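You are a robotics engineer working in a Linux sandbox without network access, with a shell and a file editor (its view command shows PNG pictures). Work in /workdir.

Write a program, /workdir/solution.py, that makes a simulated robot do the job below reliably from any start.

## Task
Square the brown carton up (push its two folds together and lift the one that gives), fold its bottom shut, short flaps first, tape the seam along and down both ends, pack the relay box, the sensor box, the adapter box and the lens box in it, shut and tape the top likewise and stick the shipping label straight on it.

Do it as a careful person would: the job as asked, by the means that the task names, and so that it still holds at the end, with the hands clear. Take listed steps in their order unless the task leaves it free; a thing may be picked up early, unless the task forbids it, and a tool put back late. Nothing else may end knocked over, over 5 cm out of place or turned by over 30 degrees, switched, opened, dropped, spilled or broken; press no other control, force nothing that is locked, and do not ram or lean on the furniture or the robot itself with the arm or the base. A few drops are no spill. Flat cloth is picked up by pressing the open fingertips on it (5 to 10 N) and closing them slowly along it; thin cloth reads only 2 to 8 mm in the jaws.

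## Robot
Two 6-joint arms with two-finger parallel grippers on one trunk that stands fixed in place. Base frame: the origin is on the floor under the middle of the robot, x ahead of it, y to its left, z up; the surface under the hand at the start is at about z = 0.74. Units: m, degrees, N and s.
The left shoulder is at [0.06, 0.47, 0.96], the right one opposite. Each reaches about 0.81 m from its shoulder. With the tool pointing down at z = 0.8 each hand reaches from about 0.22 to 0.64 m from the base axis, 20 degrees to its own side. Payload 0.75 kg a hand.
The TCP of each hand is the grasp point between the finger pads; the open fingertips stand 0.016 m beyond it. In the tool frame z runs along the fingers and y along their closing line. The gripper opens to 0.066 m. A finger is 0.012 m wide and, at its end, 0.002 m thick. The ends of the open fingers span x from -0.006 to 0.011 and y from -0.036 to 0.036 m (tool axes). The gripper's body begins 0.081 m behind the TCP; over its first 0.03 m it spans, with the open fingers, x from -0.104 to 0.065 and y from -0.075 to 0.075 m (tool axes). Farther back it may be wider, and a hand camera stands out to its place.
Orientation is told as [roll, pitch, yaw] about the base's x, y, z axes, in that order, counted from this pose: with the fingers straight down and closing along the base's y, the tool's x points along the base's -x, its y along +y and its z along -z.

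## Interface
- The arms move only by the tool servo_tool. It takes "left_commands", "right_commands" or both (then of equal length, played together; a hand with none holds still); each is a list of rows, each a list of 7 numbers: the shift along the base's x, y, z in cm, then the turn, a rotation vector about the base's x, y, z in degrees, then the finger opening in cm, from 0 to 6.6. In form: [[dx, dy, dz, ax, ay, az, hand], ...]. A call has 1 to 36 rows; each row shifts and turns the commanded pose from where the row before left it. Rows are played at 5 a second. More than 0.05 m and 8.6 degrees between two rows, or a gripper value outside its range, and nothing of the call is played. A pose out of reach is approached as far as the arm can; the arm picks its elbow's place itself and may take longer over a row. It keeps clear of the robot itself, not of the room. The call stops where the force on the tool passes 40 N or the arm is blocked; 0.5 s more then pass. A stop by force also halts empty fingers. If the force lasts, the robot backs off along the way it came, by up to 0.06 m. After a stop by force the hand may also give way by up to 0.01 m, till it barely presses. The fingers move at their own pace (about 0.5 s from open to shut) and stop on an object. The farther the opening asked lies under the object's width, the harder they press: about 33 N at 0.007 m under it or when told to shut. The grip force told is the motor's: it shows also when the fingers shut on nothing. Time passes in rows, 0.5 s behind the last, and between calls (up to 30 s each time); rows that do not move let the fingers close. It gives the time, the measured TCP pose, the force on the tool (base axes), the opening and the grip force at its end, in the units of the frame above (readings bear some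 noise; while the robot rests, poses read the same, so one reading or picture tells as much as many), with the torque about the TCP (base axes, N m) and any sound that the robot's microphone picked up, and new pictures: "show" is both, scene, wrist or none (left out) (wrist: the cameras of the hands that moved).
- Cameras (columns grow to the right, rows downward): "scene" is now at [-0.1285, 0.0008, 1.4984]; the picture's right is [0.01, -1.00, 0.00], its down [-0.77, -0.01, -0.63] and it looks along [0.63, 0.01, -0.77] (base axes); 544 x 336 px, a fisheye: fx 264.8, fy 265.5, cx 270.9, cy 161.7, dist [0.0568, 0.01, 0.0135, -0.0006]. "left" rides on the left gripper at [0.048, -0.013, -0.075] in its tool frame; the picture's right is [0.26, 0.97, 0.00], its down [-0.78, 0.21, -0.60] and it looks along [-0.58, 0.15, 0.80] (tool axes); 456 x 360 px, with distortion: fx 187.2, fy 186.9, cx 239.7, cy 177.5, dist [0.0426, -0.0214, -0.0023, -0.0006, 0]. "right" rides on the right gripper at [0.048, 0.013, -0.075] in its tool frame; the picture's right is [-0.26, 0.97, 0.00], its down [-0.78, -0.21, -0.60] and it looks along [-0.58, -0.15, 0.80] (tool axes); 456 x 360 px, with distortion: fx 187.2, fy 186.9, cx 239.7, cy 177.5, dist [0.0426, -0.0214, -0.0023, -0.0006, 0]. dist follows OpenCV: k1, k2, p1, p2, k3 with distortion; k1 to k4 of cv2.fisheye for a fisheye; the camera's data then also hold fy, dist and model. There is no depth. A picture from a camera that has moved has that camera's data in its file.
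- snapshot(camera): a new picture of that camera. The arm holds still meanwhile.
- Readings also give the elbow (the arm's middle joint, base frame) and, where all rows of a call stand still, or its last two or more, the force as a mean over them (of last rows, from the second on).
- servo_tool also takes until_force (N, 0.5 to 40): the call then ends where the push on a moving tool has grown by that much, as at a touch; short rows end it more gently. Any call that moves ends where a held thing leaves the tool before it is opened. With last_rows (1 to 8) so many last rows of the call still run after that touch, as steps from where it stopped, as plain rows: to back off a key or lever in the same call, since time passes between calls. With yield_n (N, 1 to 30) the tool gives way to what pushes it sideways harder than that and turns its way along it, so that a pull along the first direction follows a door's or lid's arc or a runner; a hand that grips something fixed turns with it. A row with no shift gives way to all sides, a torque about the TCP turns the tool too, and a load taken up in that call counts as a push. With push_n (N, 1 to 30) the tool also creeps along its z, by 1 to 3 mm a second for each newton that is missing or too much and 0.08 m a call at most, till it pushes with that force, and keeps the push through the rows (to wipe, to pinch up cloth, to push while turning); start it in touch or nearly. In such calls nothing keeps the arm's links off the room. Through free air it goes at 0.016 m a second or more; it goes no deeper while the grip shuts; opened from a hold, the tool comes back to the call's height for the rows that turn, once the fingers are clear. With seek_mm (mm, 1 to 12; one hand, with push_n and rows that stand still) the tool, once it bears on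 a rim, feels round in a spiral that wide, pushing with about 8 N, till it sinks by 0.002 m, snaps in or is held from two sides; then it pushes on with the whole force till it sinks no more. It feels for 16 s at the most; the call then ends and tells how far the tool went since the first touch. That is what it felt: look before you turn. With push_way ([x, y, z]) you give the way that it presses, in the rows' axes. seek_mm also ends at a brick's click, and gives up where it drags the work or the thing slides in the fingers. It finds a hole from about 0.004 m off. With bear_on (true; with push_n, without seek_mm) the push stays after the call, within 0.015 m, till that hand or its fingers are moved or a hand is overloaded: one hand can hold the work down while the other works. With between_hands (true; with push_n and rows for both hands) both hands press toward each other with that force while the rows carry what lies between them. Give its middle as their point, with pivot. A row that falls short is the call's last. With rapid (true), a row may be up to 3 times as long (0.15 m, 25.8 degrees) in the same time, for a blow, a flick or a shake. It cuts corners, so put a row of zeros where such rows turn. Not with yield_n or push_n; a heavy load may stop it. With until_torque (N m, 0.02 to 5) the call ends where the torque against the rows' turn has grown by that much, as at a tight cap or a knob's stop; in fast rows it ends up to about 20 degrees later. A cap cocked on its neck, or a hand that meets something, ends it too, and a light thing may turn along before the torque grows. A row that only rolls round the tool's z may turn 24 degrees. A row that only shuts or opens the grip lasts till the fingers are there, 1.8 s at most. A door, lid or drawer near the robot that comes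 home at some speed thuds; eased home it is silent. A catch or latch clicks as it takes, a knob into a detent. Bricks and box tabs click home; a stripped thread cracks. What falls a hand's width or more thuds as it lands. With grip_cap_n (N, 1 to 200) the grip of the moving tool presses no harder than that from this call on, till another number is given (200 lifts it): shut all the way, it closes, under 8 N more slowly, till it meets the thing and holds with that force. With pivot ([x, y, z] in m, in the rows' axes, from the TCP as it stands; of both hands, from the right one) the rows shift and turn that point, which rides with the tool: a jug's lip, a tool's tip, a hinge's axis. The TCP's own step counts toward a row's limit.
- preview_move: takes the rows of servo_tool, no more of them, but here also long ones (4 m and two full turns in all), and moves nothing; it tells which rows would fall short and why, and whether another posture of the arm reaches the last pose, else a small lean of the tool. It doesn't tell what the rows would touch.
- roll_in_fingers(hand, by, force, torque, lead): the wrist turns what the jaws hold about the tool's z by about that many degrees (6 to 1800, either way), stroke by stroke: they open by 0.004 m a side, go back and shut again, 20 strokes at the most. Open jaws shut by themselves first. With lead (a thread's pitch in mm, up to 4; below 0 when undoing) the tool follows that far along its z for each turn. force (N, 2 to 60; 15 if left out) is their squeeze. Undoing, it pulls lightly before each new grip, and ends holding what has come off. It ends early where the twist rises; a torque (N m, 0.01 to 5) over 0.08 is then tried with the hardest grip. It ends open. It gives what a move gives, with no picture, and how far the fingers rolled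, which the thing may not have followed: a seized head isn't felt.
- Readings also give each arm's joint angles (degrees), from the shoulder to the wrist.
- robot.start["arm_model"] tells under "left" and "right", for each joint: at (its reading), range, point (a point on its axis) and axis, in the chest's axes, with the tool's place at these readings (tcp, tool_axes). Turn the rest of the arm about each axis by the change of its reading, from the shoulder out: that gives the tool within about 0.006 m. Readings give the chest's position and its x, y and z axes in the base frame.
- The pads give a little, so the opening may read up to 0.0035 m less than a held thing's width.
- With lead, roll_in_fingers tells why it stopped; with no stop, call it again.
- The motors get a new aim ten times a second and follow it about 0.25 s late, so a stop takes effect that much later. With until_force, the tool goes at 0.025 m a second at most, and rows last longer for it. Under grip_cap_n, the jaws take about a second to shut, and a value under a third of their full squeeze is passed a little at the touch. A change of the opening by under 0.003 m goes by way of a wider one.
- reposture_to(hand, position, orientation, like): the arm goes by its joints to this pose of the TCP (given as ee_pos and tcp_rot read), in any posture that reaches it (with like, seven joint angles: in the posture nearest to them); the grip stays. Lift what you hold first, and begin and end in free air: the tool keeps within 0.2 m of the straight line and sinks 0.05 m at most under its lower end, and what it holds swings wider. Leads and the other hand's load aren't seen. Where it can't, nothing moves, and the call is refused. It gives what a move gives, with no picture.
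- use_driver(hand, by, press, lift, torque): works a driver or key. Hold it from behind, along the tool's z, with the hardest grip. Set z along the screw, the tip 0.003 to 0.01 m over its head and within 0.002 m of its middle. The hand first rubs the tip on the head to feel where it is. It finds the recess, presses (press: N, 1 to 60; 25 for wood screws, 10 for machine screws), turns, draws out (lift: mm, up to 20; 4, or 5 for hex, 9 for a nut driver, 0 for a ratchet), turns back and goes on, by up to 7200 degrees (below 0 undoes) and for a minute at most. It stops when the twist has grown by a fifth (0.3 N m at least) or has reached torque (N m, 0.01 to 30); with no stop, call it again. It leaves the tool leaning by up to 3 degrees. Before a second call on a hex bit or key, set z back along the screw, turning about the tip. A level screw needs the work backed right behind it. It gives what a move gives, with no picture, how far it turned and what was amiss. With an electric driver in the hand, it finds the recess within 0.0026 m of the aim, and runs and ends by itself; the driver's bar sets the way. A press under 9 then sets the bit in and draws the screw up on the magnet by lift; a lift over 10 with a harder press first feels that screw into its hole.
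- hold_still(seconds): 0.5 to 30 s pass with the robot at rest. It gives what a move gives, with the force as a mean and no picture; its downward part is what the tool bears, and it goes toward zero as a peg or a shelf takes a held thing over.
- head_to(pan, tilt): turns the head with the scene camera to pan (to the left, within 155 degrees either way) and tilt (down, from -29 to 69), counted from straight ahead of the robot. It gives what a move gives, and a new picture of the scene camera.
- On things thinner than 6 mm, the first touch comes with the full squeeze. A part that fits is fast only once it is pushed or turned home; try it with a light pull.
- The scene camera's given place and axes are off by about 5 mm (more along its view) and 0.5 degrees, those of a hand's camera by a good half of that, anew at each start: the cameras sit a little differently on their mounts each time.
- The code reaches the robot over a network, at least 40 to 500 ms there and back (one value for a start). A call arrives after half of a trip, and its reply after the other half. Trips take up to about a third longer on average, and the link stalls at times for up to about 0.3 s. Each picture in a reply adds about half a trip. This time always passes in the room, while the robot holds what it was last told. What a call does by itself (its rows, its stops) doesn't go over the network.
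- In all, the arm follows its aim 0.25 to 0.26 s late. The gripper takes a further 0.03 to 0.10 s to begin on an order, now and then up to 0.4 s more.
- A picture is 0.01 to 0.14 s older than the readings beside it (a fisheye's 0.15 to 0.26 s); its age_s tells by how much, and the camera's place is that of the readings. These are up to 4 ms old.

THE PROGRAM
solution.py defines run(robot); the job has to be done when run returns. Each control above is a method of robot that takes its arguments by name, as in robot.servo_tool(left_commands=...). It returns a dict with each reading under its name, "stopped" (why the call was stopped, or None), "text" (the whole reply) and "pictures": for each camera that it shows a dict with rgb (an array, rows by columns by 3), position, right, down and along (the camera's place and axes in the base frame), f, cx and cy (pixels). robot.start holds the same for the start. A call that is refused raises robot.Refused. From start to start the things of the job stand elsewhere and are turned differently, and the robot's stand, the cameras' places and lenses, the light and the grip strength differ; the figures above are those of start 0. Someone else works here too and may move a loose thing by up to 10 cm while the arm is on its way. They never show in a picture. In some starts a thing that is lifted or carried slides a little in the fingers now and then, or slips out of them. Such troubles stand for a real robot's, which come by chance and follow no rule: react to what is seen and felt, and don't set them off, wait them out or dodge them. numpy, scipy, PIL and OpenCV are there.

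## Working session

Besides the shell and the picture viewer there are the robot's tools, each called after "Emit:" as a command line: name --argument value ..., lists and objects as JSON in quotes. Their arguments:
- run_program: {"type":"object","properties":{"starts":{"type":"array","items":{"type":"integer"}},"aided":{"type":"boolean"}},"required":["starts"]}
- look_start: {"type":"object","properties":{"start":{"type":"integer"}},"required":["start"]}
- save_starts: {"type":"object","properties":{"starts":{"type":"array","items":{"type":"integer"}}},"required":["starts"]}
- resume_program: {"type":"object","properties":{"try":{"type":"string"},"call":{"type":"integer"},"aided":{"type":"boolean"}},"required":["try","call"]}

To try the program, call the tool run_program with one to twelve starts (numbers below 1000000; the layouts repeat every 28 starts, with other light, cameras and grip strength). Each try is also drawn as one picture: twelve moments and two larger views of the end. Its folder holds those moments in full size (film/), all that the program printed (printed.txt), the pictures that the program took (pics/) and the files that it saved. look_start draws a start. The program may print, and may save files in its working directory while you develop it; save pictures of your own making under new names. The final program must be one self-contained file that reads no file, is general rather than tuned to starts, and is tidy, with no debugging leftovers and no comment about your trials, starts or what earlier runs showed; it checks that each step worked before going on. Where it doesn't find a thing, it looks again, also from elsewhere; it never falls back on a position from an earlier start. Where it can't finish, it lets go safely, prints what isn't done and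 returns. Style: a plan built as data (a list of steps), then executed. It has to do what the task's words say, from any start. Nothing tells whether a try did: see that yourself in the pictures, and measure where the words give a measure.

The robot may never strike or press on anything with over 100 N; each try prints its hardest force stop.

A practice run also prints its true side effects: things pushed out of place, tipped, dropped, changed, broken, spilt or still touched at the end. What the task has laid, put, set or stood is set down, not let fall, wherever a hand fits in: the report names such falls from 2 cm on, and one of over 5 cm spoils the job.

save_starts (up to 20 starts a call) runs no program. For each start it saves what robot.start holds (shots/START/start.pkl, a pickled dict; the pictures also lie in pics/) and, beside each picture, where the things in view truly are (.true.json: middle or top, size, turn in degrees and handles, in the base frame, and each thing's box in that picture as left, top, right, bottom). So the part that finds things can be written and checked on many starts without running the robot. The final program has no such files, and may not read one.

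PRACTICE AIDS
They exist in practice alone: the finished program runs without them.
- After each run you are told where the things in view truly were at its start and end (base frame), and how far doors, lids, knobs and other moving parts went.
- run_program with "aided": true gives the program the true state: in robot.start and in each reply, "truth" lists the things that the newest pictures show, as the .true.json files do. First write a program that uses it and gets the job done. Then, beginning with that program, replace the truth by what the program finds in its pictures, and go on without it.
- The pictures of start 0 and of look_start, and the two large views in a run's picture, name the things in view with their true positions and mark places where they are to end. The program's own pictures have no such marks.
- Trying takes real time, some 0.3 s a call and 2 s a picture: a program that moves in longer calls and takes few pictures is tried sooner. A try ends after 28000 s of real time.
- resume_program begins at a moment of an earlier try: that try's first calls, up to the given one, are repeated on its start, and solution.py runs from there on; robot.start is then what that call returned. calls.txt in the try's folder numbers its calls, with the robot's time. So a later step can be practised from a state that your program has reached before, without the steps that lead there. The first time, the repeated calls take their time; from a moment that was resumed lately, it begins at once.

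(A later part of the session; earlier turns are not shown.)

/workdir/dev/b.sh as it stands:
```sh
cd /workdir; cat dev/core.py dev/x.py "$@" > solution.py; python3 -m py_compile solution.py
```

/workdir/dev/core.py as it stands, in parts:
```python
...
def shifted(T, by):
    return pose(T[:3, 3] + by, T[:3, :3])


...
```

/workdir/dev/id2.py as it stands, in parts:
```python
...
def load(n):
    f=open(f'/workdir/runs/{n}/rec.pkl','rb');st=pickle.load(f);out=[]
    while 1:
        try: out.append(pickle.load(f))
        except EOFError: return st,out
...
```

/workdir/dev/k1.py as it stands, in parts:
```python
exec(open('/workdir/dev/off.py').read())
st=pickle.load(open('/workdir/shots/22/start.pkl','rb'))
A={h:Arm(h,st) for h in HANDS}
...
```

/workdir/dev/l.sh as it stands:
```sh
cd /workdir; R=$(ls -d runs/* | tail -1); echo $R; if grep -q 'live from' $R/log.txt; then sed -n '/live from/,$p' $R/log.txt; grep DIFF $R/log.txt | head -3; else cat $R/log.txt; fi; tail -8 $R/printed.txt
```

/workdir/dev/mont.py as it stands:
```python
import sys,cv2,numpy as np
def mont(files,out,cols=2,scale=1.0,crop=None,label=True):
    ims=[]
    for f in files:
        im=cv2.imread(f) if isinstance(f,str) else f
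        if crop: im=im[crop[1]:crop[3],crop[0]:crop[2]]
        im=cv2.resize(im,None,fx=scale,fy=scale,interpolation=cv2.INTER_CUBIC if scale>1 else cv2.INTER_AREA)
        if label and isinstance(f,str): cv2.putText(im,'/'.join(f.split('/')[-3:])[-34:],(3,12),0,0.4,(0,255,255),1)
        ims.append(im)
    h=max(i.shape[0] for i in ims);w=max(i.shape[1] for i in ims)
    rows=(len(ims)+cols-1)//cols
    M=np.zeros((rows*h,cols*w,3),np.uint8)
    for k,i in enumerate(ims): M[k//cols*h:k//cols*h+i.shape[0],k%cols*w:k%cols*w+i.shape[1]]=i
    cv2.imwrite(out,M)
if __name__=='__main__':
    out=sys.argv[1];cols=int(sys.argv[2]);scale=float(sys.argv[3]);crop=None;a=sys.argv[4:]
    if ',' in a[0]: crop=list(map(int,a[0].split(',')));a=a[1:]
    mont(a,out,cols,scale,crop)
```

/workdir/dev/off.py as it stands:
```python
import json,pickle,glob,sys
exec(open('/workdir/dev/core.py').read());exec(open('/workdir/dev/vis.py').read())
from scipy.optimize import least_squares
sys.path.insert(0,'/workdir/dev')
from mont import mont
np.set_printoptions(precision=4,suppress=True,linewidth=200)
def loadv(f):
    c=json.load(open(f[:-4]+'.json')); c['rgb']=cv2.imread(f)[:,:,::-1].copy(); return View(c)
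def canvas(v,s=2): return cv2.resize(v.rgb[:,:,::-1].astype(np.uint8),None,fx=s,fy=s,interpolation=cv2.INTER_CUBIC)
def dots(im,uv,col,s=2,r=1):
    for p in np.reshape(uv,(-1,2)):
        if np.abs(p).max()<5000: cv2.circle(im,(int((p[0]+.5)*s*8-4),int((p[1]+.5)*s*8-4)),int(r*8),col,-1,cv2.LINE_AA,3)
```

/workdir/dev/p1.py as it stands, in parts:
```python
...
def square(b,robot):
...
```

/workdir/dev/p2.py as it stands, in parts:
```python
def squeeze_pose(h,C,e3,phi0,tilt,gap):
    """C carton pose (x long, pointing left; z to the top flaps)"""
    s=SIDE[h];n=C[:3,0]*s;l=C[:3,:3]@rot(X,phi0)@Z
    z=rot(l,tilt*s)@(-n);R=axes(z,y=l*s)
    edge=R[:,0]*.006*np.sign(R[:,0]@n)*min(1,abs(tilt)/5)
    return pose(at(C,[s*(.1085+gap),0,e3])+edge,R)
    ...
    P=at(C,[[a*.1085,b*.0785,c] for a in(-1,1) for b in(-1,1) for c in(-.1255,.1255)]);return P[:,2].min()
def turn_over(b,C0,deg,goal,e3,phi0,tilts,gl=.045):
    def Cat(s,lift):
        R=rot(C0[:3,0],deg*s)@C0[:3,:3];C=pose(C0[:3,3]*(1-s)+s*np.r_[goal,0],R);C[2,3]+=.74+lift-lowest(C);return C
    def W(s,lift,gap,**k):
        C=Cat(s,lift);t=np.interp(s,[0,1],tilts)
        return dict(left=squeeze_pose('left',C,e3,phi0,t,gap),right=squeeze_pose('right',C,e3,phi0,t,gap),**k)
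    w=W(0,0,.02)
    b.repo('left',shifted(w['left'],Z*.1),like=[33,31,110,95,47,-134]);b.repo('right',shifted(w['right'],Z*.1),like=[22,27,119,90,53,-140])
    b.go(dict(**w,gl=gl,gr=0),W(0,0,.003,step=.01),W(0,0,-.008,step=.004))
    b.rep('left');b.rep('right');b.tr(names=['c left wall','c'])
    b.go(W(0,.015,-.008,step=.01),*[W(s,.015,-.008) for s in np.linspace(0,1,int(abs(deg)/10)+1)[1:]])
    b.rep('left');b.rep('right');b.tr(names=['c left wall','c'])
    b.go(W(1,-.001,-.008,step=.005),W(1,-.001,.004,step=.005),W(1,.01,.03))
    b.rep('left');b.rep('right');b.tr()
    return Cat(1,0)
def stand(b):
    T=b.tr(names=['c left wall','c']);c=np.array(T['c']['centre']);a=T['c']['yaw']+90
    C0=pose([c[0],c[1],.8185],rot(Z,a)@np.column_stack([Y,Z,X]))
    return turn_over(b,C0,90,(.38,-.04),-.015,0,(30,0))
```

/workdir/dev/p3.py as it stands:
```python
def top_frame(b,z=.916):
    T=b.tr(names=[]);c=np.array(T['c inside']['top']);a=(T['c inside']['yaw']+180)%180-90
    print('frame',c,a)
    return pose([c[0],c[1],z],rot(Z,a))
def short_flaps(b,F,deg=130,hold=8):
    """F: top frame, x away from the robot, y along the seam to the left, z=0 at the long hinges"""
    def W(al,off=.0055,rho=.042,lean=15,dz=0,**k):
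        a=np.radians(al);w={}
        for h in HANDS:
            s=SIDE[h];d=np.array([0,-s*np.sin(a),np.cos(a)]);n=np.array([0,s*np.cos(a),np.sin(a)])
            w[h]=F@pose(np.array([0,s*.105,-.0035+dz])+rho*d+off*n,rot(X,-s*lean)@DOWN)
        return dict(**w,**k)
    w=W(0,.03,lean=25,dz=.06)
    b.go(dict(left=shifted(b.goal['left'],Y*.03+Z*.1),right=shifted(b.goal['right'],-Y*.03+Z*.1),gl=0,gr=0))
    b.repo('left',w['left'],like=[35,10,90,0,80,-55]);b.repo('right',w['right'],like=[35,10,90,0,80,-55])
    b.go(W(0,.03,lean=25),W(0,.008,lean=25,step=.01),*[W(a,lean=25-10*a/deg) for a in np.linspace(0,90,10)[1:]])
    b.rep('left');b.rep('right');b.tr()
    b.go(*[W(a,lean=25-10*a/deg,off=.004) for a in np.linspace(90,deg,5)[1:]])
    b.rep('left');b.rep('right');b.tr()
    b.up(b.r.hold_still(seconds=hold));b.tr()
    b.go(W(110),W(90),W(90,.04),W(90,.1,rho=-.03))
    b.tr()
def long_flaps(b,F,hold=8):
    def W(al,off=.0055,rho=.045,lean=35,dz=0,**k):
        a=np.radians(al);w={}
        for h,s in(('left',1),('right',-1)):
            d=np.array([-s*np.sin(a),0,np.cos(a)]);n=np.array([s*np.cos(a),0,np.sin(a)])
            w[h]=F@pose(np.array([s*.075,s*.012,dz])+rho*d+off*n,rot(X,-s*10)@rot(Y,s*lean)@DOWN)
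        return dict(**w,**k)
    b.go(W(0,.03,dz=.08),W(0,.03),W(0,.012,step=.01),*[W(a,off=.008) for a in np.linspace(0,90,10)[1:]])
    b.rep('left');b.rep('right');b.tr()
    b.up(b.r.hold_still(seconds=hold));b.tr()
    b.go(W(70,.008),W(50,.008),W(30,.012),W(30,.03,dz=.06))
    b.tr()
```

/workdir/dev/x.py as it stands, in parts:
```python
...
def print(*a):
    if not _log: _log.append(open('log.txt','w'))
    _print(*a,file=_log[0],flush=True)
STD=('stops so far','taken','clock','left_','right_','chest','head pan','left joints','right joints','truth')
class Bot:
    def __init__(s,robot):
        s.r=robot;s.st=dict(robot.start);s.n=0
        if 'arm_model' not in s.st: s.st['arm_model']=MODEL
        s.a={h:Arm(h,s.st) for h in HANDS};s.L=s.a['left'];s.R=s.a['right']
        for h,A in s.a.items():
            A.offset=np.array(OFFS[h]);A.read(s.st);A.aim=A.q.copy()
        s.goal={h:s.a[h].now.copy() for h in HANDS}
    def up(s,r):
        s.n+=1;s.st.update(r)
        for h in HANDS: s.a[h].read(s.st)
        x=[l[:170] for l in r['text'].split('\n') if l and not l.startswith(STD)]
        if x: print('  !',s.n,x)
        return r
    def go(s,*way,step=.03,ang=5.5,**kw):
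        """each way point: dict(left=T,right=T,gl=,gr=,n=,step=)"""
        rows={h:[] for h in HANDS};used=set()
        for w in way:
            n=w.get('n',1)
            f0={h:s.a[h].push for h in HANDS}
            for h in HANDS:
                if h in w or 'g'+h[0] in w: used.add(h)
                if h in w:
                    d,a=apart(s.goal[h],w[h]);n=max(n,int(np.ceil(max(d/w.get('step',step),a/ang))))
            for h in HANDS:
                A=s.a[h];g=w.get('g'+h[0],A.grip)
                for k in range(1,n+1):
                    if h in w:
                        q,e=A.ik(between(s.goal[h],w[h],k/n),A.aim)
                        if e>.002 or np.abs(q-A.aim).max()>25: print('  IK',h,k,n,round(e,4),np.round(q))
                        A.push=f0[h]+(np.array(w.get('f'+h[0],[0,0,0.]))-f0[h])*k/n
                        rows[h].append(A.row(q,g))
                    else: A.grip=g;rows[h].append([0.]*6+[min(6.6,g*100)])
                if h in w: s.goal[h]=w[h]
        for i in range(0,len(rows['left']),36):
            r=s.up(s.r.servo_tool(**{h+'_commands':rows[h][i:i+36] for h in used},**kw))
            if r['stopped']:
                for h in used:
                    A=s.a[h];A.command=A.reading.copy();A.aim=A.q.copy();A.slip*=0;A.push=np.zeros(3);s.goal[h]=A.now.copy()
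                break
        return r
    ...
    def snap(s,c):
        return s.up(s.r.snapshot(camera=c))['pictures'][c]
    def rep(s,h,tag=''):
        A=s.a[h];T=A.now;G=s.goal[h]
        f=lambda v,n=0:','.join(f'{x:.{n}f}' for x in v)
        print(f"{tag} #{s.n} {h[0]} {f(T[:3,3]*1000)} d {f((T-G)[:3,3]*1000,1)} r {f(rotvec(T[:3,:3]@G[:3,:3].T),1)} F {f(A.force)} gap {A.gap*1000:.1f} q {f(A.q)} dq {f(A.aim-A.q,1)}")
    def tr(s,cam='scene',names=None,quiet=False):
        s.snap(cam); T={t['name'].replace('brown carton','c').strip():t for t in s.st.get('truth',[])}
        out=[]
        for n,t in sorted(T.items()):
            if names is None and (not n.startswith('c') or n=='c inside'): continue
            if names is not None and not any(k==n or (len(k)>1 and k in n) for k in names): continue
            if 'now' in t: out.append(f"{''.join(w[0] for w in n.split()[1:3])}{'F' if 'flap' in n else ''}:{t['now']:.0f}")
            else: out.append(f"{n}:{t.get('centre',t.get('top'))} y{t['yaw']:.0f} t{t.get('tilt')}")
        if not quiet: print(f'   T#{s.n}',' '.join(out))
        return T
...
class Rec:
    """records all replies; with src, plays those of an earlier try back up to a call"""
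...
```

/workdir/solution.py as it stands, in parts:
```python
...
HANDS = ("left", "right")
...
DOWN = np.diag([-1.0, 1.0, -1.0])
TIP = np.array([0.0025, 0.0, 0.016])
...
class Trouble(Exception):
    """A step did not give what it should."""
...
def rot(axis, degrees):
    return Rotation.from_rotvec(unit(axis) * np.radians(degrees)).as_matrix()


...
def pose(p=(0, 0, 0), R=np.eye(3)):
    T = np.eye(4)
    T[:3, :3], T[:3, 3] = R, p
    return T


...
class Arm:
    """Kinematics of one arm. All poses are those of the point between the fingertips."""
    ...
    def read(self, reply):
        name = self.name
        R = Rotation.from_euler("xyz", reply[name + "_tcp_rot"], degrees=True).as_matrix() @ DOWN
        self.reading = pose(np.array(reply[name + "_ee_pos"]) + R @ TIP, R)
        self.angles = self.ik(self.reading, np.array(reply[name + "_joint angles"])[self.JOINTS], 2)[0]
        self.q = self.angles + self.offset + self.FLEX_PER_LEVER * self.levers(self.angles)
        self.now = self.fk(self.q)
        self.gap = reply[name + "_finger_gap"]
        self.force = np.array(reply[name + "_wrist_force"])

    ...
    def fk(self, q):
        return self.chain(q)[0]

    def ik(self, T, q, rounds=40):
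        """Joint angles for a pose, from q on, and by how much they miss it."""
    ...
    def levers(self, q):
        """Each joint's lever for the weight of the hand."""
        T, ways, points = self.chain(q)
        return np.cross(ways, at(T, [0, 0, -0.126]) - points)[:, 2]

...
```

```bash
cd /workdir; sh dev/l.sh; R=$(ls -d runs/* | tail -1); python3 dev/mont.py view/a.png 3 1.2 110,20,440,260 $(ls $R/pics/*scene.png | tail -6)
```

```text
runs/015_start22
------- live from here
   T#31 c:[0.313, -0.038, 0.866] y-91 t90 bbF:0 bw:89 fbF:0 lbF:-0 ltF:-0 lw:91 rbF:-0 rtF:0 rw:91
   T#32 
frame [ 0.39  -0.039  0.911] -1.0
 #36 l 397,28,923 d 5.6,3.8,4.6 r -0.1,-0.7,0.3 F -8,14,3 gap 0.0 q 48,32,69,13,66,43 dq 0.5,0.5,0.1,0.5,-0.1,0.2
 #36 r 392,-105,922 d 3.6,-3.3,3.9 r 0.2,-0.7,-0.4 F -9,-13,2 gap 0.0 q 42,20,88,15,59,37 dq 0.4,0.6,-0.3,0.3,0.3,-0.0
   T#37 c:[0.316, -0.034, 0.866] y-91 t90 bbF:0 bw:90 fbF:0 lbF:80 ltF:-0 lw:90 rbF:81 rtF:0 rw:90
 #38 l 392,30,892 d 0.9,-0.9,2.9 r -0.6,-0.4,0.4 F 3,-3,8 gap 0.0 q 49,34,71,11,64,44 dq 0.0,0.5,-0.4,-0.1,0.7,-0.2
 #38 r 389,-108,892 d 0.1,1.5,3.2 r 0.6,-0.3,-0.1 F 4,4,8 gap 0.0 q 43,23,90,13,57,38 dq -0.0,0.4,-0.2,-0.3,0.4,0.1
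   T#39 c:[0.314, -0.033, 0.866] y-91 t90 bbF:0 bw:90 fbF:0 lbF:121 ltF:-0 lw:90 rbF:122 rtF:0 rw:90
   T#41 c:[0.314, -0.033, 0.866] y-91 t90 bbF:0 bw:90 fbF:0 lbF:125 ltF:-0 lw:90 rbF:126 rtF:0 rw:90
   T#43 c:[0.315, -0.033, 0.866] y-91 t90 bbF:0 bw:91 fbF:0 lbF:74 ltF:-0 lw:89 rbF:75 rtF:0 rw:89
  IK left 2 7 0.0 [ 42.  47.  23.  18. 108.  46.]
  IK left 3 7 0.032 [ 41.  48.  23.  20. 110.  45.]
  IK left 4 7 0.0662 [ 41.  49.  23.  21. 112.  44.]
  IK left 5 7 0.101 [ 40.  51.  23.  22. 115.  43.]
  IK left 6 7 0.131 [ 40.  52.  23.  23. 116.  43.]
  IK left 7 7 0.1592 [ 40.  53.  23.  25. 116.  42.]
  IK left 1 3 0.1543 [ 40.  55.  23.  24. 116.  41.]
  IK left 2 3 0.1508 [ 40.  57.  23.  24. 116.  40.]
  IK left 3 3 0.1473 [ 40.  59.  23.  24. 115.  40.]
  IK left 1 2 0.141 [ 40.  59.  23.  25. 115.  40.]
  IK left 2 2 0.1345 [ 41.  59.  23.  25. 115.  41.]
  IK left 1 1 0.126 [ 41.  59.  23.  26. 115.  42.]
  IK left 1 1 0.1201 [ 42.  58.  23.  26. 115.  43.]
  IK left 1 1 0.1141 [ 42.  59.  23.  27. 115.  43.]
  IK left 1 1 0.108 [ 42.  59.  23.  27. 115.  44.]
  IK left 1 1 0.1021 [ 43.  59.  23.  27. 114.  44.]
  IK left 1 1 0.0956 [ 43.  59.  23.  28. 114.  45.]
  IK left 1 1 0.0895 [ 43.  59.  23.  28. 113.  45.]
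  IK left 1 1 0.0842 [ 44.  59.  23.  28. 113.  45.]
  IK left 1 1 0.0803 [ 44.  59.  23.  28. 112.  45.]
 #44 l 379,38,920 d -41.0,65.3,-3.9 r -1.1,-6.4,-0.7 F 1,4,6 gap 0.0 q 43,60,22,28,112,45 dq 0.5,-0.3,1.4,0.1,-0.3,-0.3
 #44 r 357,-50,922 d -3.2,0.7,-1.9 r 0.0,0.5,0.0 F -2,2,5 gap 0.0 q 66,19,95,-38,49,91 dq -0.2,-0.0,-0.1,-0.5,-0.0,-0.0
   T#45 c:[0.368, -0.062, 0.866] y-71 t90 bbF:0 bw:92 fbF:2 ftF:0 lbF:82 ltF:-0 lw:88 rbF:75 rw:88
   T#47 c:[0.368, -0.062, 0.866] y-71 t90 bbF:0 bw:92 fbF:2 ftF:0 lbF:86 ltF:-0 lw:88 rbF:75 rw:88
  IK left 1 1 0.0894 [ 43.  59.  23.  28. 113.  45.]
  IK left 1 1 0.1021 [ 43.  59.  23.  27. 114.  44.]
  IK left 1 1 0.117 [ 42.  58.  23.  26. 115.  43.]
  IK left 1 3 0.125 [ 42.  57.  23.  26. 116.  43.]
  IK left 2 3 0.1315 [ 41.  55.  23.  26. 116.  44.]
  IK left 3 3 0.139 [ 41.  53.  23.  26. 116.  44.]
   T#49 c:[0.366, -0.06, 0.866] y-71 t90 bbF:0 btF:-0 bw:92 fbF:1 ftF:1 lbF:83 ltF:-0 lw:88 rbF:74
```

View /workdir/view/a.png

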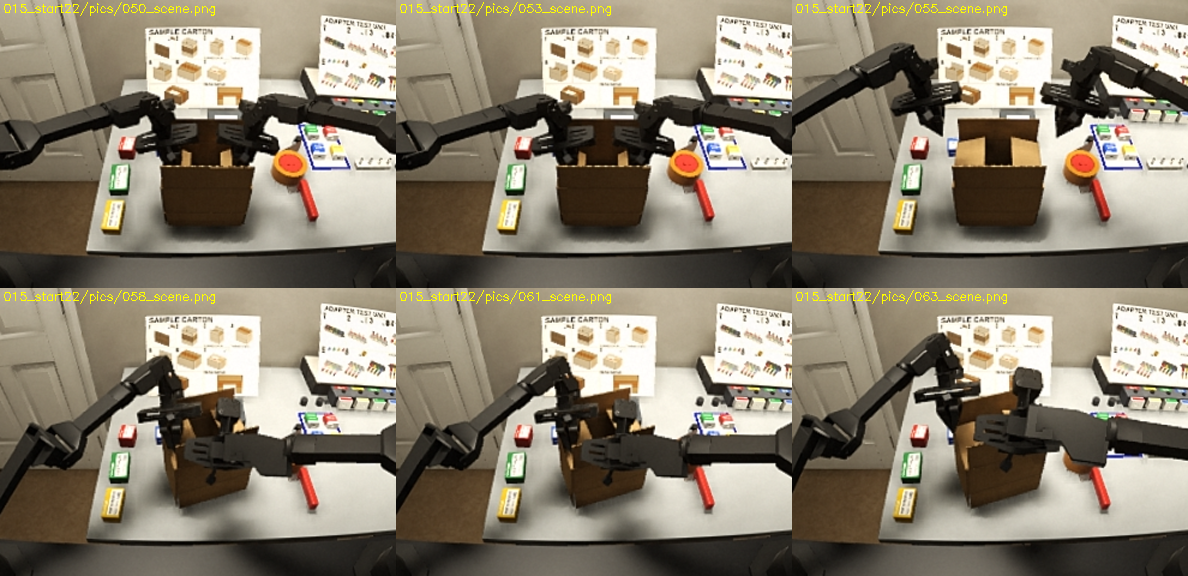

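```bash
cd /workdir; ls dev | tr '\n' ' '; ls runs | tail -3
cat dev/m.py
```

```text
b.sh cal1.pkl cal1.py cal2.py cam.py core.py e1.py e2.py e3.py e4.py e5.py e6.py e7.py e8.py fing.py id1.py id2.py k1.py l.sh lib0.py m.py mont.py off.py p1.py p2.py p3.py vis.py x.py 013_start22
014_start22
015_start22
def run(robot):
    robot=Rec(robot,'014_start22',31)
    b=Bot(robot)
    square(b,robot)
    C=stand(b)
    F=top_frame(b)
    short_flaps(b,F)
    long_flaps(b,F)
```

```bash
cd /workdir; cat > dev/dry.py <<'E'
"""dry run of solution.py: replays what Rec holds, then a perfect robot"""
import os,sys,pickle,numpy as np
os.makedirs('/tmp/dry',exist_ok=True);os.chdir('/tmp/dry')
G={'DRY':True};exec(open('/workdir/solution.py').read(),G);globals().update({k:v for k,v in G.items() if k not in('print',)})
class Fake:
    Refused=Exception
    def __init__(s): s.start=pickle.load(open('/workdir/shots/22/start.pkl','rb'));s.bot=None;s.t=0
    def __getattr__(s,name):
        def call(**kw):
            b=G['BOT'][0];r=dict(stopped=None,text='',pictures={c:None for c in('scene','left','right')})
            for h,A in b.a.items():
                q=A.aim-A.offset-A.FLEX_PER_LEVER*A.levers(A.aim);T=A.fk(q)@pose(-TIP)
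                r[h+'_ee_pos']=T[:3,3];r[h+'_tcp_rot']=Rotation.from_matrix(T[:3,:3]@DOWN).as_euler('xyz',degrees=True);r[h+'_joint angles']=np.insert(q,2,0);r[h+'_finger_gap']=A.grip
            return r
        return call
G['run'](Fake())
t=open('log.txt').read();print(''.join(l+'\n' for l in t[t.find('live from'):].split('\n') if 'T#' not in l) if 'live from' in t else t)
E
python3 - <<'E'
s=open('/workdir/dev/x.py').read()
s=s.replace("class Bot:\n    def __init__(s,robot):\n","BOT=[]\nDRY=globals().get('DRY',False)\nclass Bot:\n    def __init__(s,robot):\n        BOT.append(s)\n")
s=s.replace("""                        if e>.002 or np.abs(q-A.aim).max()>25: print('  IK',h,k,n,round(e,4),np.round(q))""","""                        if (e>.002 or np.abs(q-A.aim).max()>25) and (h,s.n) not in s.said: s.said.add((h,s.n));print('  IK',h,'call',s.n+1,'way',way_i,round(e,4),np.round(q))""")
s=s.replace("        for w in way:\n            n=w.get('n',1)","        for way_i,w in enumerate(way):\n            n=w.get('n',1)")
s=s.replace("s.r=robot;s.st=dict(robot.start);s.n=0","s.r=robot;s.st=dict(robot.start);s.n=0;s.said=set()")
open('/workdir/dev/x.py','w').write(s)
E
cat > dev/k2.py <<'E'
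exec(open('/workdir/dev/off.py').read())
st=pickle.load(open('/workdir/shots/22/start.pkl','rb'))
A={h:Arm(h,st) for h in HANDS}
def path(h,Ts,q0):
    q=np.array(q0,float);out=[]
    for T in Ts:
        q,e=A[h].ik(T,q,100);out.append(np.r_[q,e*1000])
    return np.round(np.array(out)).astype(int)
def gun(F,y,z,lam):
    R=rot(X,lam)@np.column_stack([-Z,-Y,-X]);return F@pose([0,y,z],R)
for beta in(0,30):
  hold=pose([-.215,.013,0],rot(Y,-beta)@DOWN)
  print('beta',beta,hold[:3,2],'pick',path('right',[pose([.604,-.342,.769],rot(Z,5))@hold],[20,20,100,0,60,20]))
  for yaw,c in[(0,(.345,-.05)),(15,(.365,-.05))]:
    for z0 in(.916,.848):
      F=pose([*c,z0],rot(Z,yaw))
      Ts=[gun(F,*a)@hold for a in[(-.125,-.045,20),(-.11,.012,10),(0,.012,0),(.11,.012,0),(.15,-.03,0),(.15,.0,50),(.122,-.04,-50)]]
      print(yaw,z0,path('right',Ts,[50,0,120,-90,60,0]).tolist())
E
python3 dev/k2.py
```

```text
beta 0 [ 0.  0. -1.] pick [[ 20  21 120   0  39  15   0]]
0 0.916 [[72, -12, 143, -102, 77, -27, 0], [75, -11, 127, -97, 77, -53, 0], [80, 14, 95, -93, 81, -71, 0], [82, 36, 60, -91, 82, -84, 0], [83, 48, 46, -91, 83, -86, 0], [80, 21, 105, -96, 82, -4, 0], [84, 60, 23, -91, 80, -138, 140]]
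0 0.848 [[72, 2, 148, -106, 81, -9, 0], [75, -3, 134, -100, 79, -38, 0], [80, 19, 101, -95, 82, -59, 0], [82, 39, 68, -92, 83, -73, 0], [83, 51, 53, -92, 83, -76, 0], [80, 29, 107, -97, 83, 7, 0], [84, 61, 23, -92, 81, -132, 200]]
15 0.916 [[47, -12, 143, -137, 51, -11, 0], [57, -15, 131, -116, 48, -44, 0], [74, 5, 107, -103, 62, -65, 0], [81, 23, 81, -96, 67, -75, 0], [83, 33, 73, -96, 69, -73, 0], [73, 14, 116, -112, 67, 5, 0], [88, 69, 3, -87, 71, -150, 63]]
15 0.848 [[47, 2, 148, -144, 65, 3, 0], [57, -6, 138, -127, 56, -27, 0], [74, 12, 113, -109, 65, -51, 0], [81, 27, 87, -101, 68, -63, 0], [83, 38, 78, -100, 70, -62, 0], [73, 24, 119, -116, 71, 16, 0], [88, 69, 9, -90, 71, -141, 39]]
beta 30 [ 0.5    0.    -0.866] pick [[  27   15  142 -117   12  137    0]]
0 0.916 [[61, -28, 135, -67, 47, -71, 0], [68, -19, 113, -59, 64, -89, 0], [77, 12, 77, -59, 79, -98, 0], [79, 42, 27, -58, 92, -113, 0], [80, 48, 25, -58, 89, -109, 11], [73, 2, 117, -92, 46, -13, 0], [83, 59, 23, -64, 105, -137, 187]]
0 0.848 [[61, -22, 144, -82, 43, -49, 0], [68, -16, 124, -66, 58, -75, 0], [77, 13, 89, -62, 73, -87, 0], [79, 37, 51, -59, 82, -98, 0], [80, 49, 35, -59, 84, -100, 0], [73, 10, 123, -104, 48, 5, 0], [83, 69, 3, -66, 107, -142, 186]]
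15 0.916 [[35, -22, 130, -39, 13, -115, 0], [50, -18, 113, -44, 37, -116, 0], [71, 4, 87, -56, 60, -108, 0], [78, 24, 58, -55, 71, -111, 0], [80, 33, 52, -56, 71, -108, 0], [61, -2, 122, -114, 23, -3, 0], [88, 69, 8, -69, 95, -153, 113]]
15 0.848 [[35, -15, 139, -122, 10, -30, 0], [50, -16, 124, -61, 29, -96, 0], [71, 6, 98, -63, 53, -95, 0], [78, 24, 72, -59, 64, -99, 0], [80, 33, 65, -60, 65, -96, 0], [61, 6, 127, -136, 31, 22, 0], [88, 60, 28, -68, 90, -138, 114]]
```

```bash
cd /workdir; python3 - <<'E'
s=open('dev/p2.py').read()
s=s.replace("def turn_over(b,C0,deg,goal,e3,phi0,tilts,gl=.045):","def turn_over(b,C0,deg,goal,e3,phi0,tilts,gl=.045,yaw=0):")
s=s.replace("R=rot(C0[:3,0],deg*s)@C0[:3,:3]","R=rot(Z,yaw*s)@rot(C0[:3,0],deg*s)@C0[:3,:3]")
s=s.replace("""        return dict(left=squeeze_pose('left',C,e3,phi0,t,gap),right=squeeze_pose('right',C,e3,phi0,t,gap),**k)""","""        f=C[:3,0]*(8 if gap<0 else 0);gap=max(gap,-.001)
        return dict(left=squeeze_pose('left',C,e3,phi0,t,gap),right=squeeze_pose('right',C,e3,phi0,t,gap),fl=-f,fr=f,**k)""")
s=s.replace("W(0,0,-.008,step=.004))","W(0,0,-.008,n=4))").replace("W(1,-.001,.004,step=.005)","W(1,-.001,.004,n=3)")
s=s.replace("turn_over(b,C0,90,(.38,-.04),-.015,0,(30,0))","turn_over(b,C0,90,(.36,-.05),-.015,0,(30,0),yaw=10-a)")
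s=s.replace("    T=b.tr(names=['c left wall','c']);c=","    T=b.tr(names=['c left wall','c']);c=")
open('dev/p2.py','w').write(s)
s=open('dev/p3.py').read()
s=s.replace("    print('frame',c,a)\n","    if DRY: c,a=(.36,-.05),10\n    print('frame',c,a)\n").replace("deg=130","deg=140")
s=s.replace("    b.rep('left');b.rep('right');b.tr()\n    b.go(*[W(a,lean","    b.go(*[W(a,lean").replace("b.up(b.r.hold_still(seconds=hold));b.tr()\n    b.go(W(110)","b.up(b.r.hold_still(seconds=hold))\n    b.go(W(110)")
s=s[:s.index("def long_flaps")]+'''LEFT_HOLD=rot(X,-35)@rot(Z,-90)@DOWN
def long_flaps(b,F,hold=6):
    def W(al,off=.0055,rho=.045,dz=0,**k):
        a=np.radians(al);w={}
        for h,s,y,R in(('left',1,.065,LEFT_HOLD),('right',-1,-.005,rot(X,35)@DOWN)):
            d=np.array([-s*np.sin(a),0,np.cos(a)]);n=np.array([s*np.cos(a),0,np.sin(a)])
            w[h]=F@pose(np.array([s*.075,y,dz])+rho*d+off*n,R)
        return dict(**w,**k)
    b.go(W(0,.03,dz=.07),W(0,.03),W(0,.014,step=.01),*[W(a,off=.014-.008*a/90) for a in np.linspace(0,90,10)[1:]])
    b.rep('left');b.rep('right');b.tr()
    P=F@pose([0,.065,.009],rot(Y,4)@LEFT_HOLD)
    b.go(dict(left=P,gl=.062,n=8),dict(left=F@pose([0,.065,.006],LEFT_HOLD),fl=-Z*6,n=3))
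    b.go(dict(right=shifted(b.goal['right'],Z*.08-F[:3,1]*.06)))
    b.rep('left');b.tr()
def gun_pose(b):
    t=b.tr(names=['gun'])['red tape gun'];R=rot(Z,t['yaw'])
    return pose(np.array(t['centre'])+R@[.142,-.0415,0],R)
def look_gun(b):
    G=gun_pose(b);H=G@pose([-.215,.02,0],DOWN)
    b.go(dict(right=shifted(H,Z*.25),gr=.06),dict(right=shifted(H,Z*.12+X*.05)));b.snap('right')
    b.go(dict(right=shifted(H,Z*.05)));b.snap('right')
    return G
'''
open('dev/p3.py','w').write(s)
E
cat > dev/m.py <<'E'
def run(robot):
    robot=Rec(robot,'014_start22',23)
    b=Bot(robot)
    square(b,robot)
    C=stand(b)
    F=top_frame(b)
    short_flaps(b,F)
    long_flaps(b,F)
    look_gun(b)
E
sed -i 's/        return G$/        return G/' dev/p3.py; sh dev/b.sh dev/p[123].py dev/m.py; python3 dev/dry.py
```

```text
Traceback (most recent call last):
  File "/workdir/dev/dry.py", line 16, in <module>
    G['run'](Fake())
    ~~~~~~~~^^^^^^^^
  File "<string>", line 372, in run
  File "<string>", line 324, in top_frame
KeyError: 'c inside'
```

```bash
cd /workdir; python3 - <<'E'
s=open('dev/x.py').read()
s=s.replace("        out=[]\n        for n,t in sorted(T.items()):","""        if DRY:
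            for t in json.load(open('/workdir/shots/22/pics/000_scene.true.json')): T.setdefault(t['name'].replace('brown carton','c').strip(),t)
        out=[]\n        for n,t in sorted(T.items()):""")
open('dev/x.py','w').write(s)
E
sh dev/b.sh dev/p[123].py dev/m.py; python3 dev/dry.py
```

```text
Traceback (most recent call last):
  File "/workdir/dev/dry.py", line 16, in <module>
    G['run'](Fake())
    ~~~~~~~~^^^^^^^^
  File "<string>", line 372, in run
  File "<string>", line 274, in square
  File "<string>", line 267, in frame
  File "<string>", line 230, in tr
TypeError: string indices must be integers, not 'str'
```

```bash
cd /workdir; sed -i "s|true.json')): T.setdefault|true.json'))['things']: T.setdefault|" dev/x.py; sh dev/b.sh dev/p[123].py dev/m.py; python3 dev/dry.py
```

```text
live from here
 #26 l 393,54,813 d -0.0,0.0,0.0 r -0.0,0.0,0.0 F 5,-2,-4 gap 45.0 q 35,37,107,98,46,-137 dq 0.0,0.0,-0.0,-0.0,0.0,0.0
 #26 r 393,-168,813 d -0.0,-0.0,-0.0 r -0.0,0.0,0.0 F -0,-0,-7 gap 0.0 q 19,31,120,90,55,-146 dq 0.0,0.0,-0.0,0.0,-0.0,0.0
 #28 l 341,56,896 d 0.0,0.0,0.0 r -0.0,-0.0,0.0 F 5,-2,-4 gap 45.0 q 39,34,126,137,75,-77 dq 0.0,0.0,0.0,-0.0,-0.0,0.0
 #28 r 379,-156,895 d -0.0,-0.0,-0.0 r -0.0,0.0,0.0 F -0,-0,-7 gap 0.0 q 16,38,114,95,87,-62 dq 0.0,0.0,-0.0,0.0,0.0,0.0
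 #30 l 336,86,890 d 0.0,0.0,-0.0 r 0.0,-0.0,0.0 F 5,-2,-4 gap 45.0 q 35,33,131,134,79,-79 dq 0.0,0.0,0.0,-0.0,-0.0,0.0
 #30 r 384,-186,890 d -0.0,-0.0,-0.0 r -0.0,0.0,0.0 F -0,-0,-7 gap 0.0 q 11,39,114,91,90,-63 dq 0.0,0.0,-0.0,0.0,0.0,0.0
frame (0.36, -0.05) 10
 #37 l 347,24,883 d -0.0,0.0,-0.0 r -0.0,0.0,0.0 F 5,-2,-4 gap 0.0 q 54,29,81,8,57,61 dq 0.0,0.0,-0.0,-0.0,0.0,0.0
 #37 r 373,-124,883 d 0.0,-0.0,-0.0 r -0.0,-0.0,0.0 F -0,-0,-7 gap 0.0 q 42,21,94,15,58,25 dq 0.0,0.0,-0.0,0.0,0.0,0.0
 #42 l 378,19,922 d -0.0,0.0,-0.0 r -0.0,0.0,0.0 F 5,-2,-4 gap 0.0 q 48,22,91,28,40,-49 dq 0.0,0.0,-0.0,-0.0,0.0,0.0
 #42 r 331,-60,922 d -0.0,-0.0,-0.0 r -0.0,-0.0,0.0 F -0,-0,-7 gap 0.0 q 44,17,99,39,50,12 dq 0.0,0.0,-0.0,0.0,-0.0,0.0
 #45 l 349,14,922 d -0.0,0.0,-0.0 r -0.0,0.0,0.0 F 5,-2,-4 gap 62.0 q 51,19,95,27,37,-46 dq 0.0,0.0,-0.0,-0.0,0.0,0.0
```

Emit:
resume_program --try "014_start22" --call 23 --aided true

```text
start 22: the program crashed; ended at 87 s after 24 calls; force stops 2, the hardest at 40 N; side effects: ship carton back bottom is still touched; picture: runs/016_start22/film.png
truly, at the start (base frame, m): brown carton middle [0.41, 0.03, 0.742], turned -90.0 degrees; relay box middle [0.47, 0.22, 0.755], turned 3.0 degrees; brown carton inside top [0.365, 0.03, 0.818], turned -90.0 degrees; sensor box middle [0.335, 0.22, 0.756], turned -2.0 degrees; adapter box middle [0.605, 0.08, 0.757], turned -86.0 degrees; lens box middle [0.595, 0.21, 0.762], turned -5.0 degrees; shipping label middle [0.635, -0.115, 0.815], turned -90.0 degrees; brown carton back bottom flap middle [0.321, -0.12, 0.751], turned to 0.0 degrees (shut 90.0, open 0.0); brown carton back wall middle [0.41, -0.12, 0.751], turned to 178.0 degrees (shut 90.0, open 0.0); brown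 carton front bottom flap middle [0.321, 0.03, 0.742], turned to 0.0 degrees (shut 90.0, open 0.0); brown carton left bottom flap middle [0.325, 0.06, 0.748], turned to 0.0 degrees (shut 90.0, open 0.0); brown carton back top flap middle [0.499, -0.12, 0.751], turned to 0.0 degrees (shut 90.0, open 0.0); brown carton left wall middle [0.41, 0.06, 0.748], turned to 2.0 degrees (shut 90.0, open 0.0); brown carton front top flap middle [0.499, 0.03, 0.742], turned to 0.0 degrees (shut 90.0, open 0.0); brown carton left top flap middle [0.495, 0.06, 0.748], turned to 0.0 degrees (shut 90.0, open 0.0); red tape gun middle [0.459, -0.313, 0.769], turned 5.0 degrees
truly, at the end (base frame, m): brown carton middle [0.343, -0.094, 0.866], turned -40.0 degrees; relay box middle [0.47, 0.22, 0.755], turned 3.0 degrees; brown carton inside top [0.392, -0.035, 0.911], turned -40.0 degrees; sensor box middle [0.335, 0.22, 0.756], turned -2.0 degrees; adapter box middle [0.605, 0.08, 0.757], turned -86.0 degrees; lens box middle [0.595, 0.21, 0.762], turned -5.0 degrees; shipping label middle [0.635, -0.115, 0.815], turned -90.0 degrees; brown carton back bottom flap middle [0.441, 0.017, 0.955], turned to 8.5 degrees (shut 90.0, open 0.0); brown carton front bottom flap middle [0.345, -0.091, 0.955], turned to 5.6 degrees (shut 90.0, open 0.0); brown carton back wall middle [0.445, 0.021, 0.866], turned to 91.4 degrees (shut 90.0, open 0.0); brown carton left bottom flap middle [0.34, 0.008, 0.919], turned to 81.0 degrees (shut 90.0, open 0.0); brown carton right bottom flap middle [0.447, -0.081, 0.92], turned to 80.2 degrees (shut 90.0, open 0.0); brown carton left wall middle [0.312, 0.033, 0.866], turned to 88.6 degrees (shut 90.0, open 0.0); brown carton back top flap middle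 [0.445, 0.021, 0.778], turned to -0.6 degrees (shut 90.0, open 0.0); brown carton left top flap middle [0.312, 0.033, 0.782], turned to -0.0 degrees (shut 90.0, open 0.0); brown carton front top flap middle [0.343, -0.093, 0.778], turned to 1.0 degrees (shut 90.0, open 0.0)
truly, parts that move: brown carton back bottom flap turns from 90 (shut) to 0 (open) degrees: 0 at the start, 0 to 18.8 on the way, 8.5 at the end; brown carton back wall turns from 90 (shut) to 0 (open) degrees: 178 at the start, 45 to 178 on the way, 91.4 at the end; brown carton front bottom flap turns from 90 (shut) to 0 (open) degrees: 0 at the start, 0 to 15.2 on the way, 5.6 at the end; brown carton left bottom flap turns from 90 (shut) to 0 (open) degrees: 0 at the start, 0 to 135.9 on the way, 81 at the end; brown carton back top flap turns from 90 (shut) to 0 (open) degrees: 0 at the start, -0.6 to 0 on the way, -0.6 at the end; brown carton left wall turns from 90 (shut) to 0 (open) degrees: 2 at the start, 2 to 135 on the way, 88.6 at the end; brown carton front top flap turns from 90 (shut) to 0 (open) degrees: 0 at the start, -0.5 to 11.3 on the way, 1 at the end; brown carton left top flap turns from 90 (shut) to 0 (open) degrees: 0 at the start, 0 to 0 on the way, -0 at the end
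Traceback (most recent call last):
  File "solution.py", line 377, in run
    look_gun(b)
    ~~~~~~~~^^^
  File "solution.py", line 365, in look_gun
    G=gun_pose(b);H=G@pose([-.215,.02,0],DOWN)
  File "solution.py", line 362, in gun_pose
    t=b.tr(names=['gun'])['red tape gun'];R=rot(Z,t['yaw'])
      ~~~~~~~~~~~~~~~~~~~^^^^^^^^^^^^^^^^
KeyError: 'red tape gun'
```

```bash
cd /workdir; sh dev/l.sh; R=$(ls -d runs/* | tail -1); python3 dev/mont.py view/a.png 2 1.15 $(ls $R/pics/*scene.png | tail -3 | head -2) $(ls $R/pics/*right.png | tail -2)
```

```text
runs/016_start22
------- live from here
   T#23 c:[0.408, -0.057, 0.742] y-90 t0 lw:92
 #26 l 396,56,813 d 2.8,2.3,0.2 r 0.3,-0.3,0.2 F -11,22,7 gap 45.1 q 34,37,107,98,46,-137 dq 0.3,0.1,0.0,0.3,0.3,-0.0
 #26 r 395,-170,813 d 2.1,-2.2,0.2 r -0.2,-0.2,-0.2 F -9,-17,7 gap 0.0 q 19,31,119,90,55,-146 dq 0.3,0.1,0.1,0.3,0.2,-0.1
   T#27 c:[0.41, -0.057, 0.742] y-90 t0 lw:92
 #28 l 344,58,894 d 2.7,2.5,-1.6 r 0.3,-0.2,-0.1 F 2,10,5 gap 45.1 q 39,34,126,137,75,-77 dq 0.7,-0.2,0.2,0.9,0.0,-0.0
 #28 r 380,-159,893 d 1.5,-3.5,-2.7 r -0.5,0.2,-0.2 F 7,-12,3 gap 0.0 q 15,38,114,95,87,-62 dq 0.6,-0.1,-0.1,0.5,0.3,-0.2
   T#29 c:[0.293, -0.061, 0.879] y-80 t90 lw:90
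 #30 l 335,85,887 d -1.2,-1.0,-3.7 r 0.4,0.7,-0.2 F 6,-5,-10 gap 45.1 q 35,33,131,134,78,-78 dq -0.2,-0.4,0.1,0.0,0.3,-0.4
 #30 r 383,-186,887 d -1.1,0.4,-3.7 r -0.3,0.8,-0.0 F 10,3,-10 gap 0.0 q 11,39,114,91,89,-63 dq -0.1,-0.5,-0.1,-0.1,0.2,-0.3
   T#31 c:[0.291, -0.061, 0.866] y-80 t90 bbF:0 bw:90 fbF:0 lbF:-0 ltF:-0 lw:90 rbF:-0 rtF:0 rw:90
   T#32 
frame [ 0.367 -0.048  0.911] 10.0
 #37 l 355,25,886 d 1.2,-0.6,2.8 r -0.6,-0.2,0.3 F 2,-5,7 gap 0.0 q 53,29,80,8,57,60 dq 0.1,0.4,-0.2,-0.2,0.5,-0.1
 #37 r 379,-120,885 d -1.1,1.8,2.2 r 0.6,-0.2,-0.2 F 3,4,8 gap 0.0 q 42,22,92,15,58,24 dq -0.1,0.4,-0.3,-0.4,0.4,-0.1
   T#38 c:[0.291, -0.059, 0.866] y-80 t90 bbF:0 bw:90 fbF:0 lbF:132 ltF:-0 lw:90 rbF:131 rtF:0 rw:90
   T#41 c:[0.291, -0.059, 0.866] y-80 t90 bbF:0 bw:90 fbF:0 lbF:81 ltF:-0 lw:90 rbF:80 rtF:0 rw:90
  ! 42 ['stopped in row 31 (left hand): the force on the tool passed its limit at 40 N (the readings are from after the stop); the commanded pose is now the measured one']
 #42 l 431,43,957 d 0.0,0.0,0.0 r 0.0,0.0,0.0 F 0,2,-0 gap 0.0 q 43,20,88,27,40,-50 dq 0.0,0.0,0.0,0.0,0.0,0.0
 #42 r 314,-51,926 d 0.0,0.0,0.0 r 0.0,0.0,0.0 F 1,-1,1 gap 0.0 q 46,17,98,39,52,12 dq 0.0,0.0,0.0,0.0,0.0,0.0
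   T#43 c:[0.337, -0.077, 0.867] y-58 t90 bbF:19 bw:90 fbF:15 ftF:-0 lbF:81 ltF:-0 lw:90 rbF:81 rw:90
  ! 44 ['stopped in row 9 (left hand): the force on the tool passed its limit at 40 N (the readings are from after the stop); the commanded pose is now the measured one']
 #45 l 434,61,957 d -2.8,-2.8,0.1 r 0.1,-0.1,-0.5 F 1,1,1 gap 56.6 q 41,19,90,28,40,-47 dq -0.5,-0.0,0.1,0.3,-0.0,-0.1
   T#46 c:[0.343, -0.094, 0.866] y-40 t90 bbF:8 btF:-1 bw:91 fbF:6 lbF:81 ltF:-0 lw:89 rbF:80 rw:89
   T#47 
    look_gun(b)
    ~~~~~~~~^^^
  File "solution.py", line 365, in look_gun
    G=gun_pose(b);H=G@pose([-.215,.02,0],DOWN)
  File "solution.py", line 362, in gun_pose
    t=b.tr(names=['gun'])['red tape gun'];R=rot(Z,t['yaw'])
      ~~~~~~~~~~~~~~~~~~~^^^^^^^^^^^^^^^^
KeyError: 'red tape gun'ls: cannot access 'runs/016_start22/pics/*right.png': No such file or directory
```

View /workdir/view/a.png

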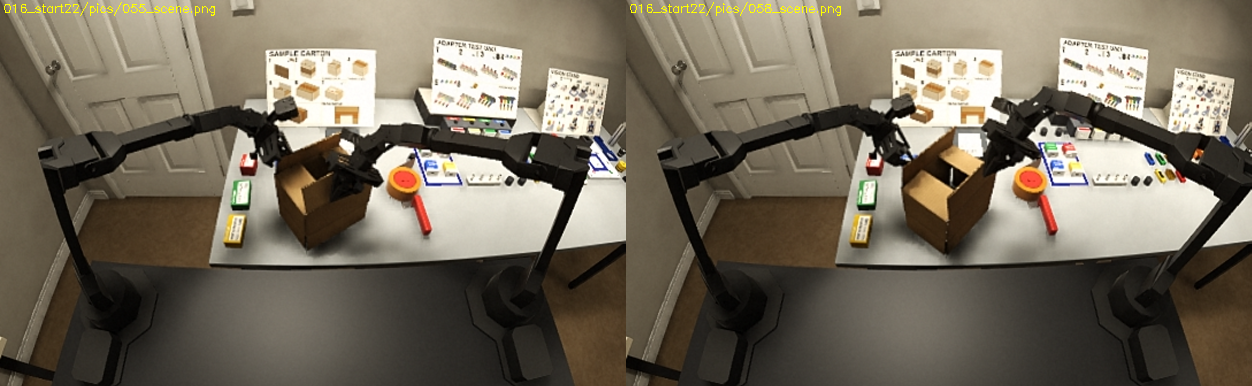

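```bash
cd /workdir
python3 - <<'E'
s=open('dev/p3.py').read()
s=s.replace("deg=140","deg=155").replace("rho=.042,lean=15","rho=.036,lean=15").replace("lean=25-10*a/deg","lean=np.interp(a,[0,90,deg],[25,15,3])")
s=s.replace("np.linspace(90,deg,5)","np.linspace(90,deg,7)").replace("b.go(W(110),W(90),W(90,.04)","b.tr();b.go(W(130,lean=8),W(110),W(90),W(90,.04)")
s=s.replace("b.up(b.r.hold_still(seconds=hold))\n    b.tr()","b.up(b.r.hold_still(seconds=hold));b.tr()")
s=s.replace("(('left',1,.065,LEFT_HOLD),('right',-1,-.005,","(('left',1,.03,LEFT_HOLD),('right',-1,-.015,")
s=s.replace("    b.rep('left');b.rep('right');b.tr()\n    P=","    b.rep('left');b.rep('right');T=b.tr()\n    if not DRY and T['c back bottom flap']['now']<70: raise Trouble('jam')\n    P=")
s=s.replace("F@pose([0,.065,","F@pose([0,.03,")
s=s.replace("    t=b.tr(names=['gun'])['red tape gun'];","    t=dict(centre=[0.462,-0.314,0.769],yaw=3);")
open('dev/p3.py','w').write(s)
E
sed -i "s/'014_start22',23/'016_start22',32/" dev/m.py; sh dev/b.sh dev/p[123].py dev/m.py; python3 dev/dry.py | grep -v '^ #'
```

```text
live from here
frame (0.36, -0.05) 10
```

Emit:
resume_program --try "016_start22" --call 32 --aided true

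```text
start 22: the program crashed; ended at 84 s after 12 calls; force stops 0; side effects: ship carton back bottom is still touched; ship carton front bottom is still touched; picture: runs/017_start22/film.png
truly, at the start (base frame, m): brown carton middle [0.41, 0.03, 0.742], turned -90.0 degrees; relay box middle [0.47, 0.22, 0.755], turned 3.0 degrees; brown carton inside top [0.365, 0.03, 0.818], turned -90.0 degrees; sensor box middle [0.335, 0.22, 0.756], turned -2.0 degrees; adapter box middle [0.605, 0.08, 0.757], turned -86.0 degrees; lens box middle [0.595, 0.21, 0.762], turned -5.0 degrees; shipping label middle [0.635, -0.115, 0.815], turned -90.0 degrees; brown carton back bottom flap middle [0.321, -0.12, 0.751], turned to 0.0 degrees (shut 90.0, open 0.0); brown carton back wall middle [0.41, -0.12, 0.751], turned to 178.0 degrees (shut 90.0, open 0.0); brown carton front bottom flap middle [0.321, 0.03, 0.742], turned to 0.0 degrees (shut 90.0, open 0.0); brown carton left bottom flap middle [0.325, 0.06, 0.748], turned to 0.0 degrees (shut 90.0, open 0.0); brown carton back top flap middle [0.499, -0.12, 0.751], turned to 0.0 degrees (shut 90.0, open 0.0); brown carton left wall middle [0.41, 0.06, 0.748], turned to 2.0 degrees (shut 90.0, open 0.0); brown carton front top flap middle [0.499, 0.03, 0.742], turned to 0.0 degrees (shut 90.0, open 0.0); brown carton left top flap middle [0.495, 0.06, 0.748], turned to 0.0 degrees (shut 90.0, open 0.0); red tape gun middle [0.459, -0.313, 0.769], turned 5.0 degrees
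truly, at the end (base frame, m): brown carton middle [0.326, -0.068, 0.866], turned -63.0 degrees; relay box middle [0.47, 0.22, 0.755], turned 3.0 degrees; brown carton inside top [0.395, -0.034, 0.91], turned -63.0 degrees; sensor box middle [0.335, 0.22, 0.756], turned -2.0 degrees; adapter box middle [0.605, 0.08, 0.757], turned -86.0 degrees; lens box middle [0.595, 0.21, 0.762], turned -5.0 degrees; shipping label middle [0.635, -0.115, 0.815], turned -90.0 degrees; brown carton front bottom flap middle [0.34, -0.061, 0.951], turned to 24.3 degrees (shut 90.0, open 0.0); brown carton back bottom flap middle [0.443, -0.01, 0.946], turned to 37.8 degrees (shut 90.0, open 0.0); brown carton left bottom flap middle [0.364, 0.028, 0.915], turned to 85.6 degrees (shut 90.0, open 0.0); brown carton back wall middle [0.464, 0.0, 0.865], turned to 90.2 degrees (shut 90.0, open 0.0); brown carton right bottom flap middle [0.426, -0.095, 0.915], turned to 85.9 degrees (shut 90.0, open 0.0); brown carton left wall middle [0.347, 0.062, 0.865], turned to 89.8 degrees (shut 90.0, open 0.0); brown carton front top flap middle [0.321, -0.071, 0.777], turned to -8.4 degrees (shut 90.0, open 0.0); brown carton back top flap middle [0.457, -0.003, 0.777], turned to 11.4 degrees (shut 90.0, open 0.0); brown carton left top flap middle [0.347, 0.061, 0.781], turned to -0.0 degrees (shut 90.0, open 0.0)
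truly, parts that move: brown carton back bottom flap turns from 90 (shut) to 0 (open) degrees: 0 at the start, 0 to 37.8 on the way, 37.8 at the end; brown carton back wall turns from 90 (shut) to 0 (open) degrees: 178 at the start, 87.6 to 178 on the way, 90.2 at the end; brown carton front bottom flap turns from 90 (shut) to 0 (open) degrees: 0 at the start, 0 to 26.8 on the way, 24.3 at the end; brown carton left bottom flap turns from 90 (shut) to 0 (open) degrees: 0 at the start, 0 to 138.4 on the way, 85.6 at the end; brown carton back top flap turns from 90 (shut) to 0 (open) degrees: 0 at the start, 0 to 11.4 on the way, 11.4 at the end; brown carton left wall turns from 90 (shut) to 0 (open) degrees: 2 at the start, 2 to 92.4 on the way, 89.8 at the end; brown carton front top flap turns from 90 (shut) to 0 (open) degrees: 0 at the start, -10.8 to 0 on the way, -8.4 at the end; brown carton left top flap turns from 90 (shut) to 0 (open) degrees: 0 at the start, 0 to 0 on the way, -0 at the end
Traceback (most recent call last):
  File "solution.py", line 376, in run
    long_flaps(b,F)
    ~~~~~~~~~~^^^^^
  File "solution.py", line 356, in long_flaps
    if not DRY and T['c back bottom flap']['now']<70: raise Trouble('jam')
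                                                      ^^^^^^^^^^^^^^^^^^^^
<run_path>.Trouble: jam
```

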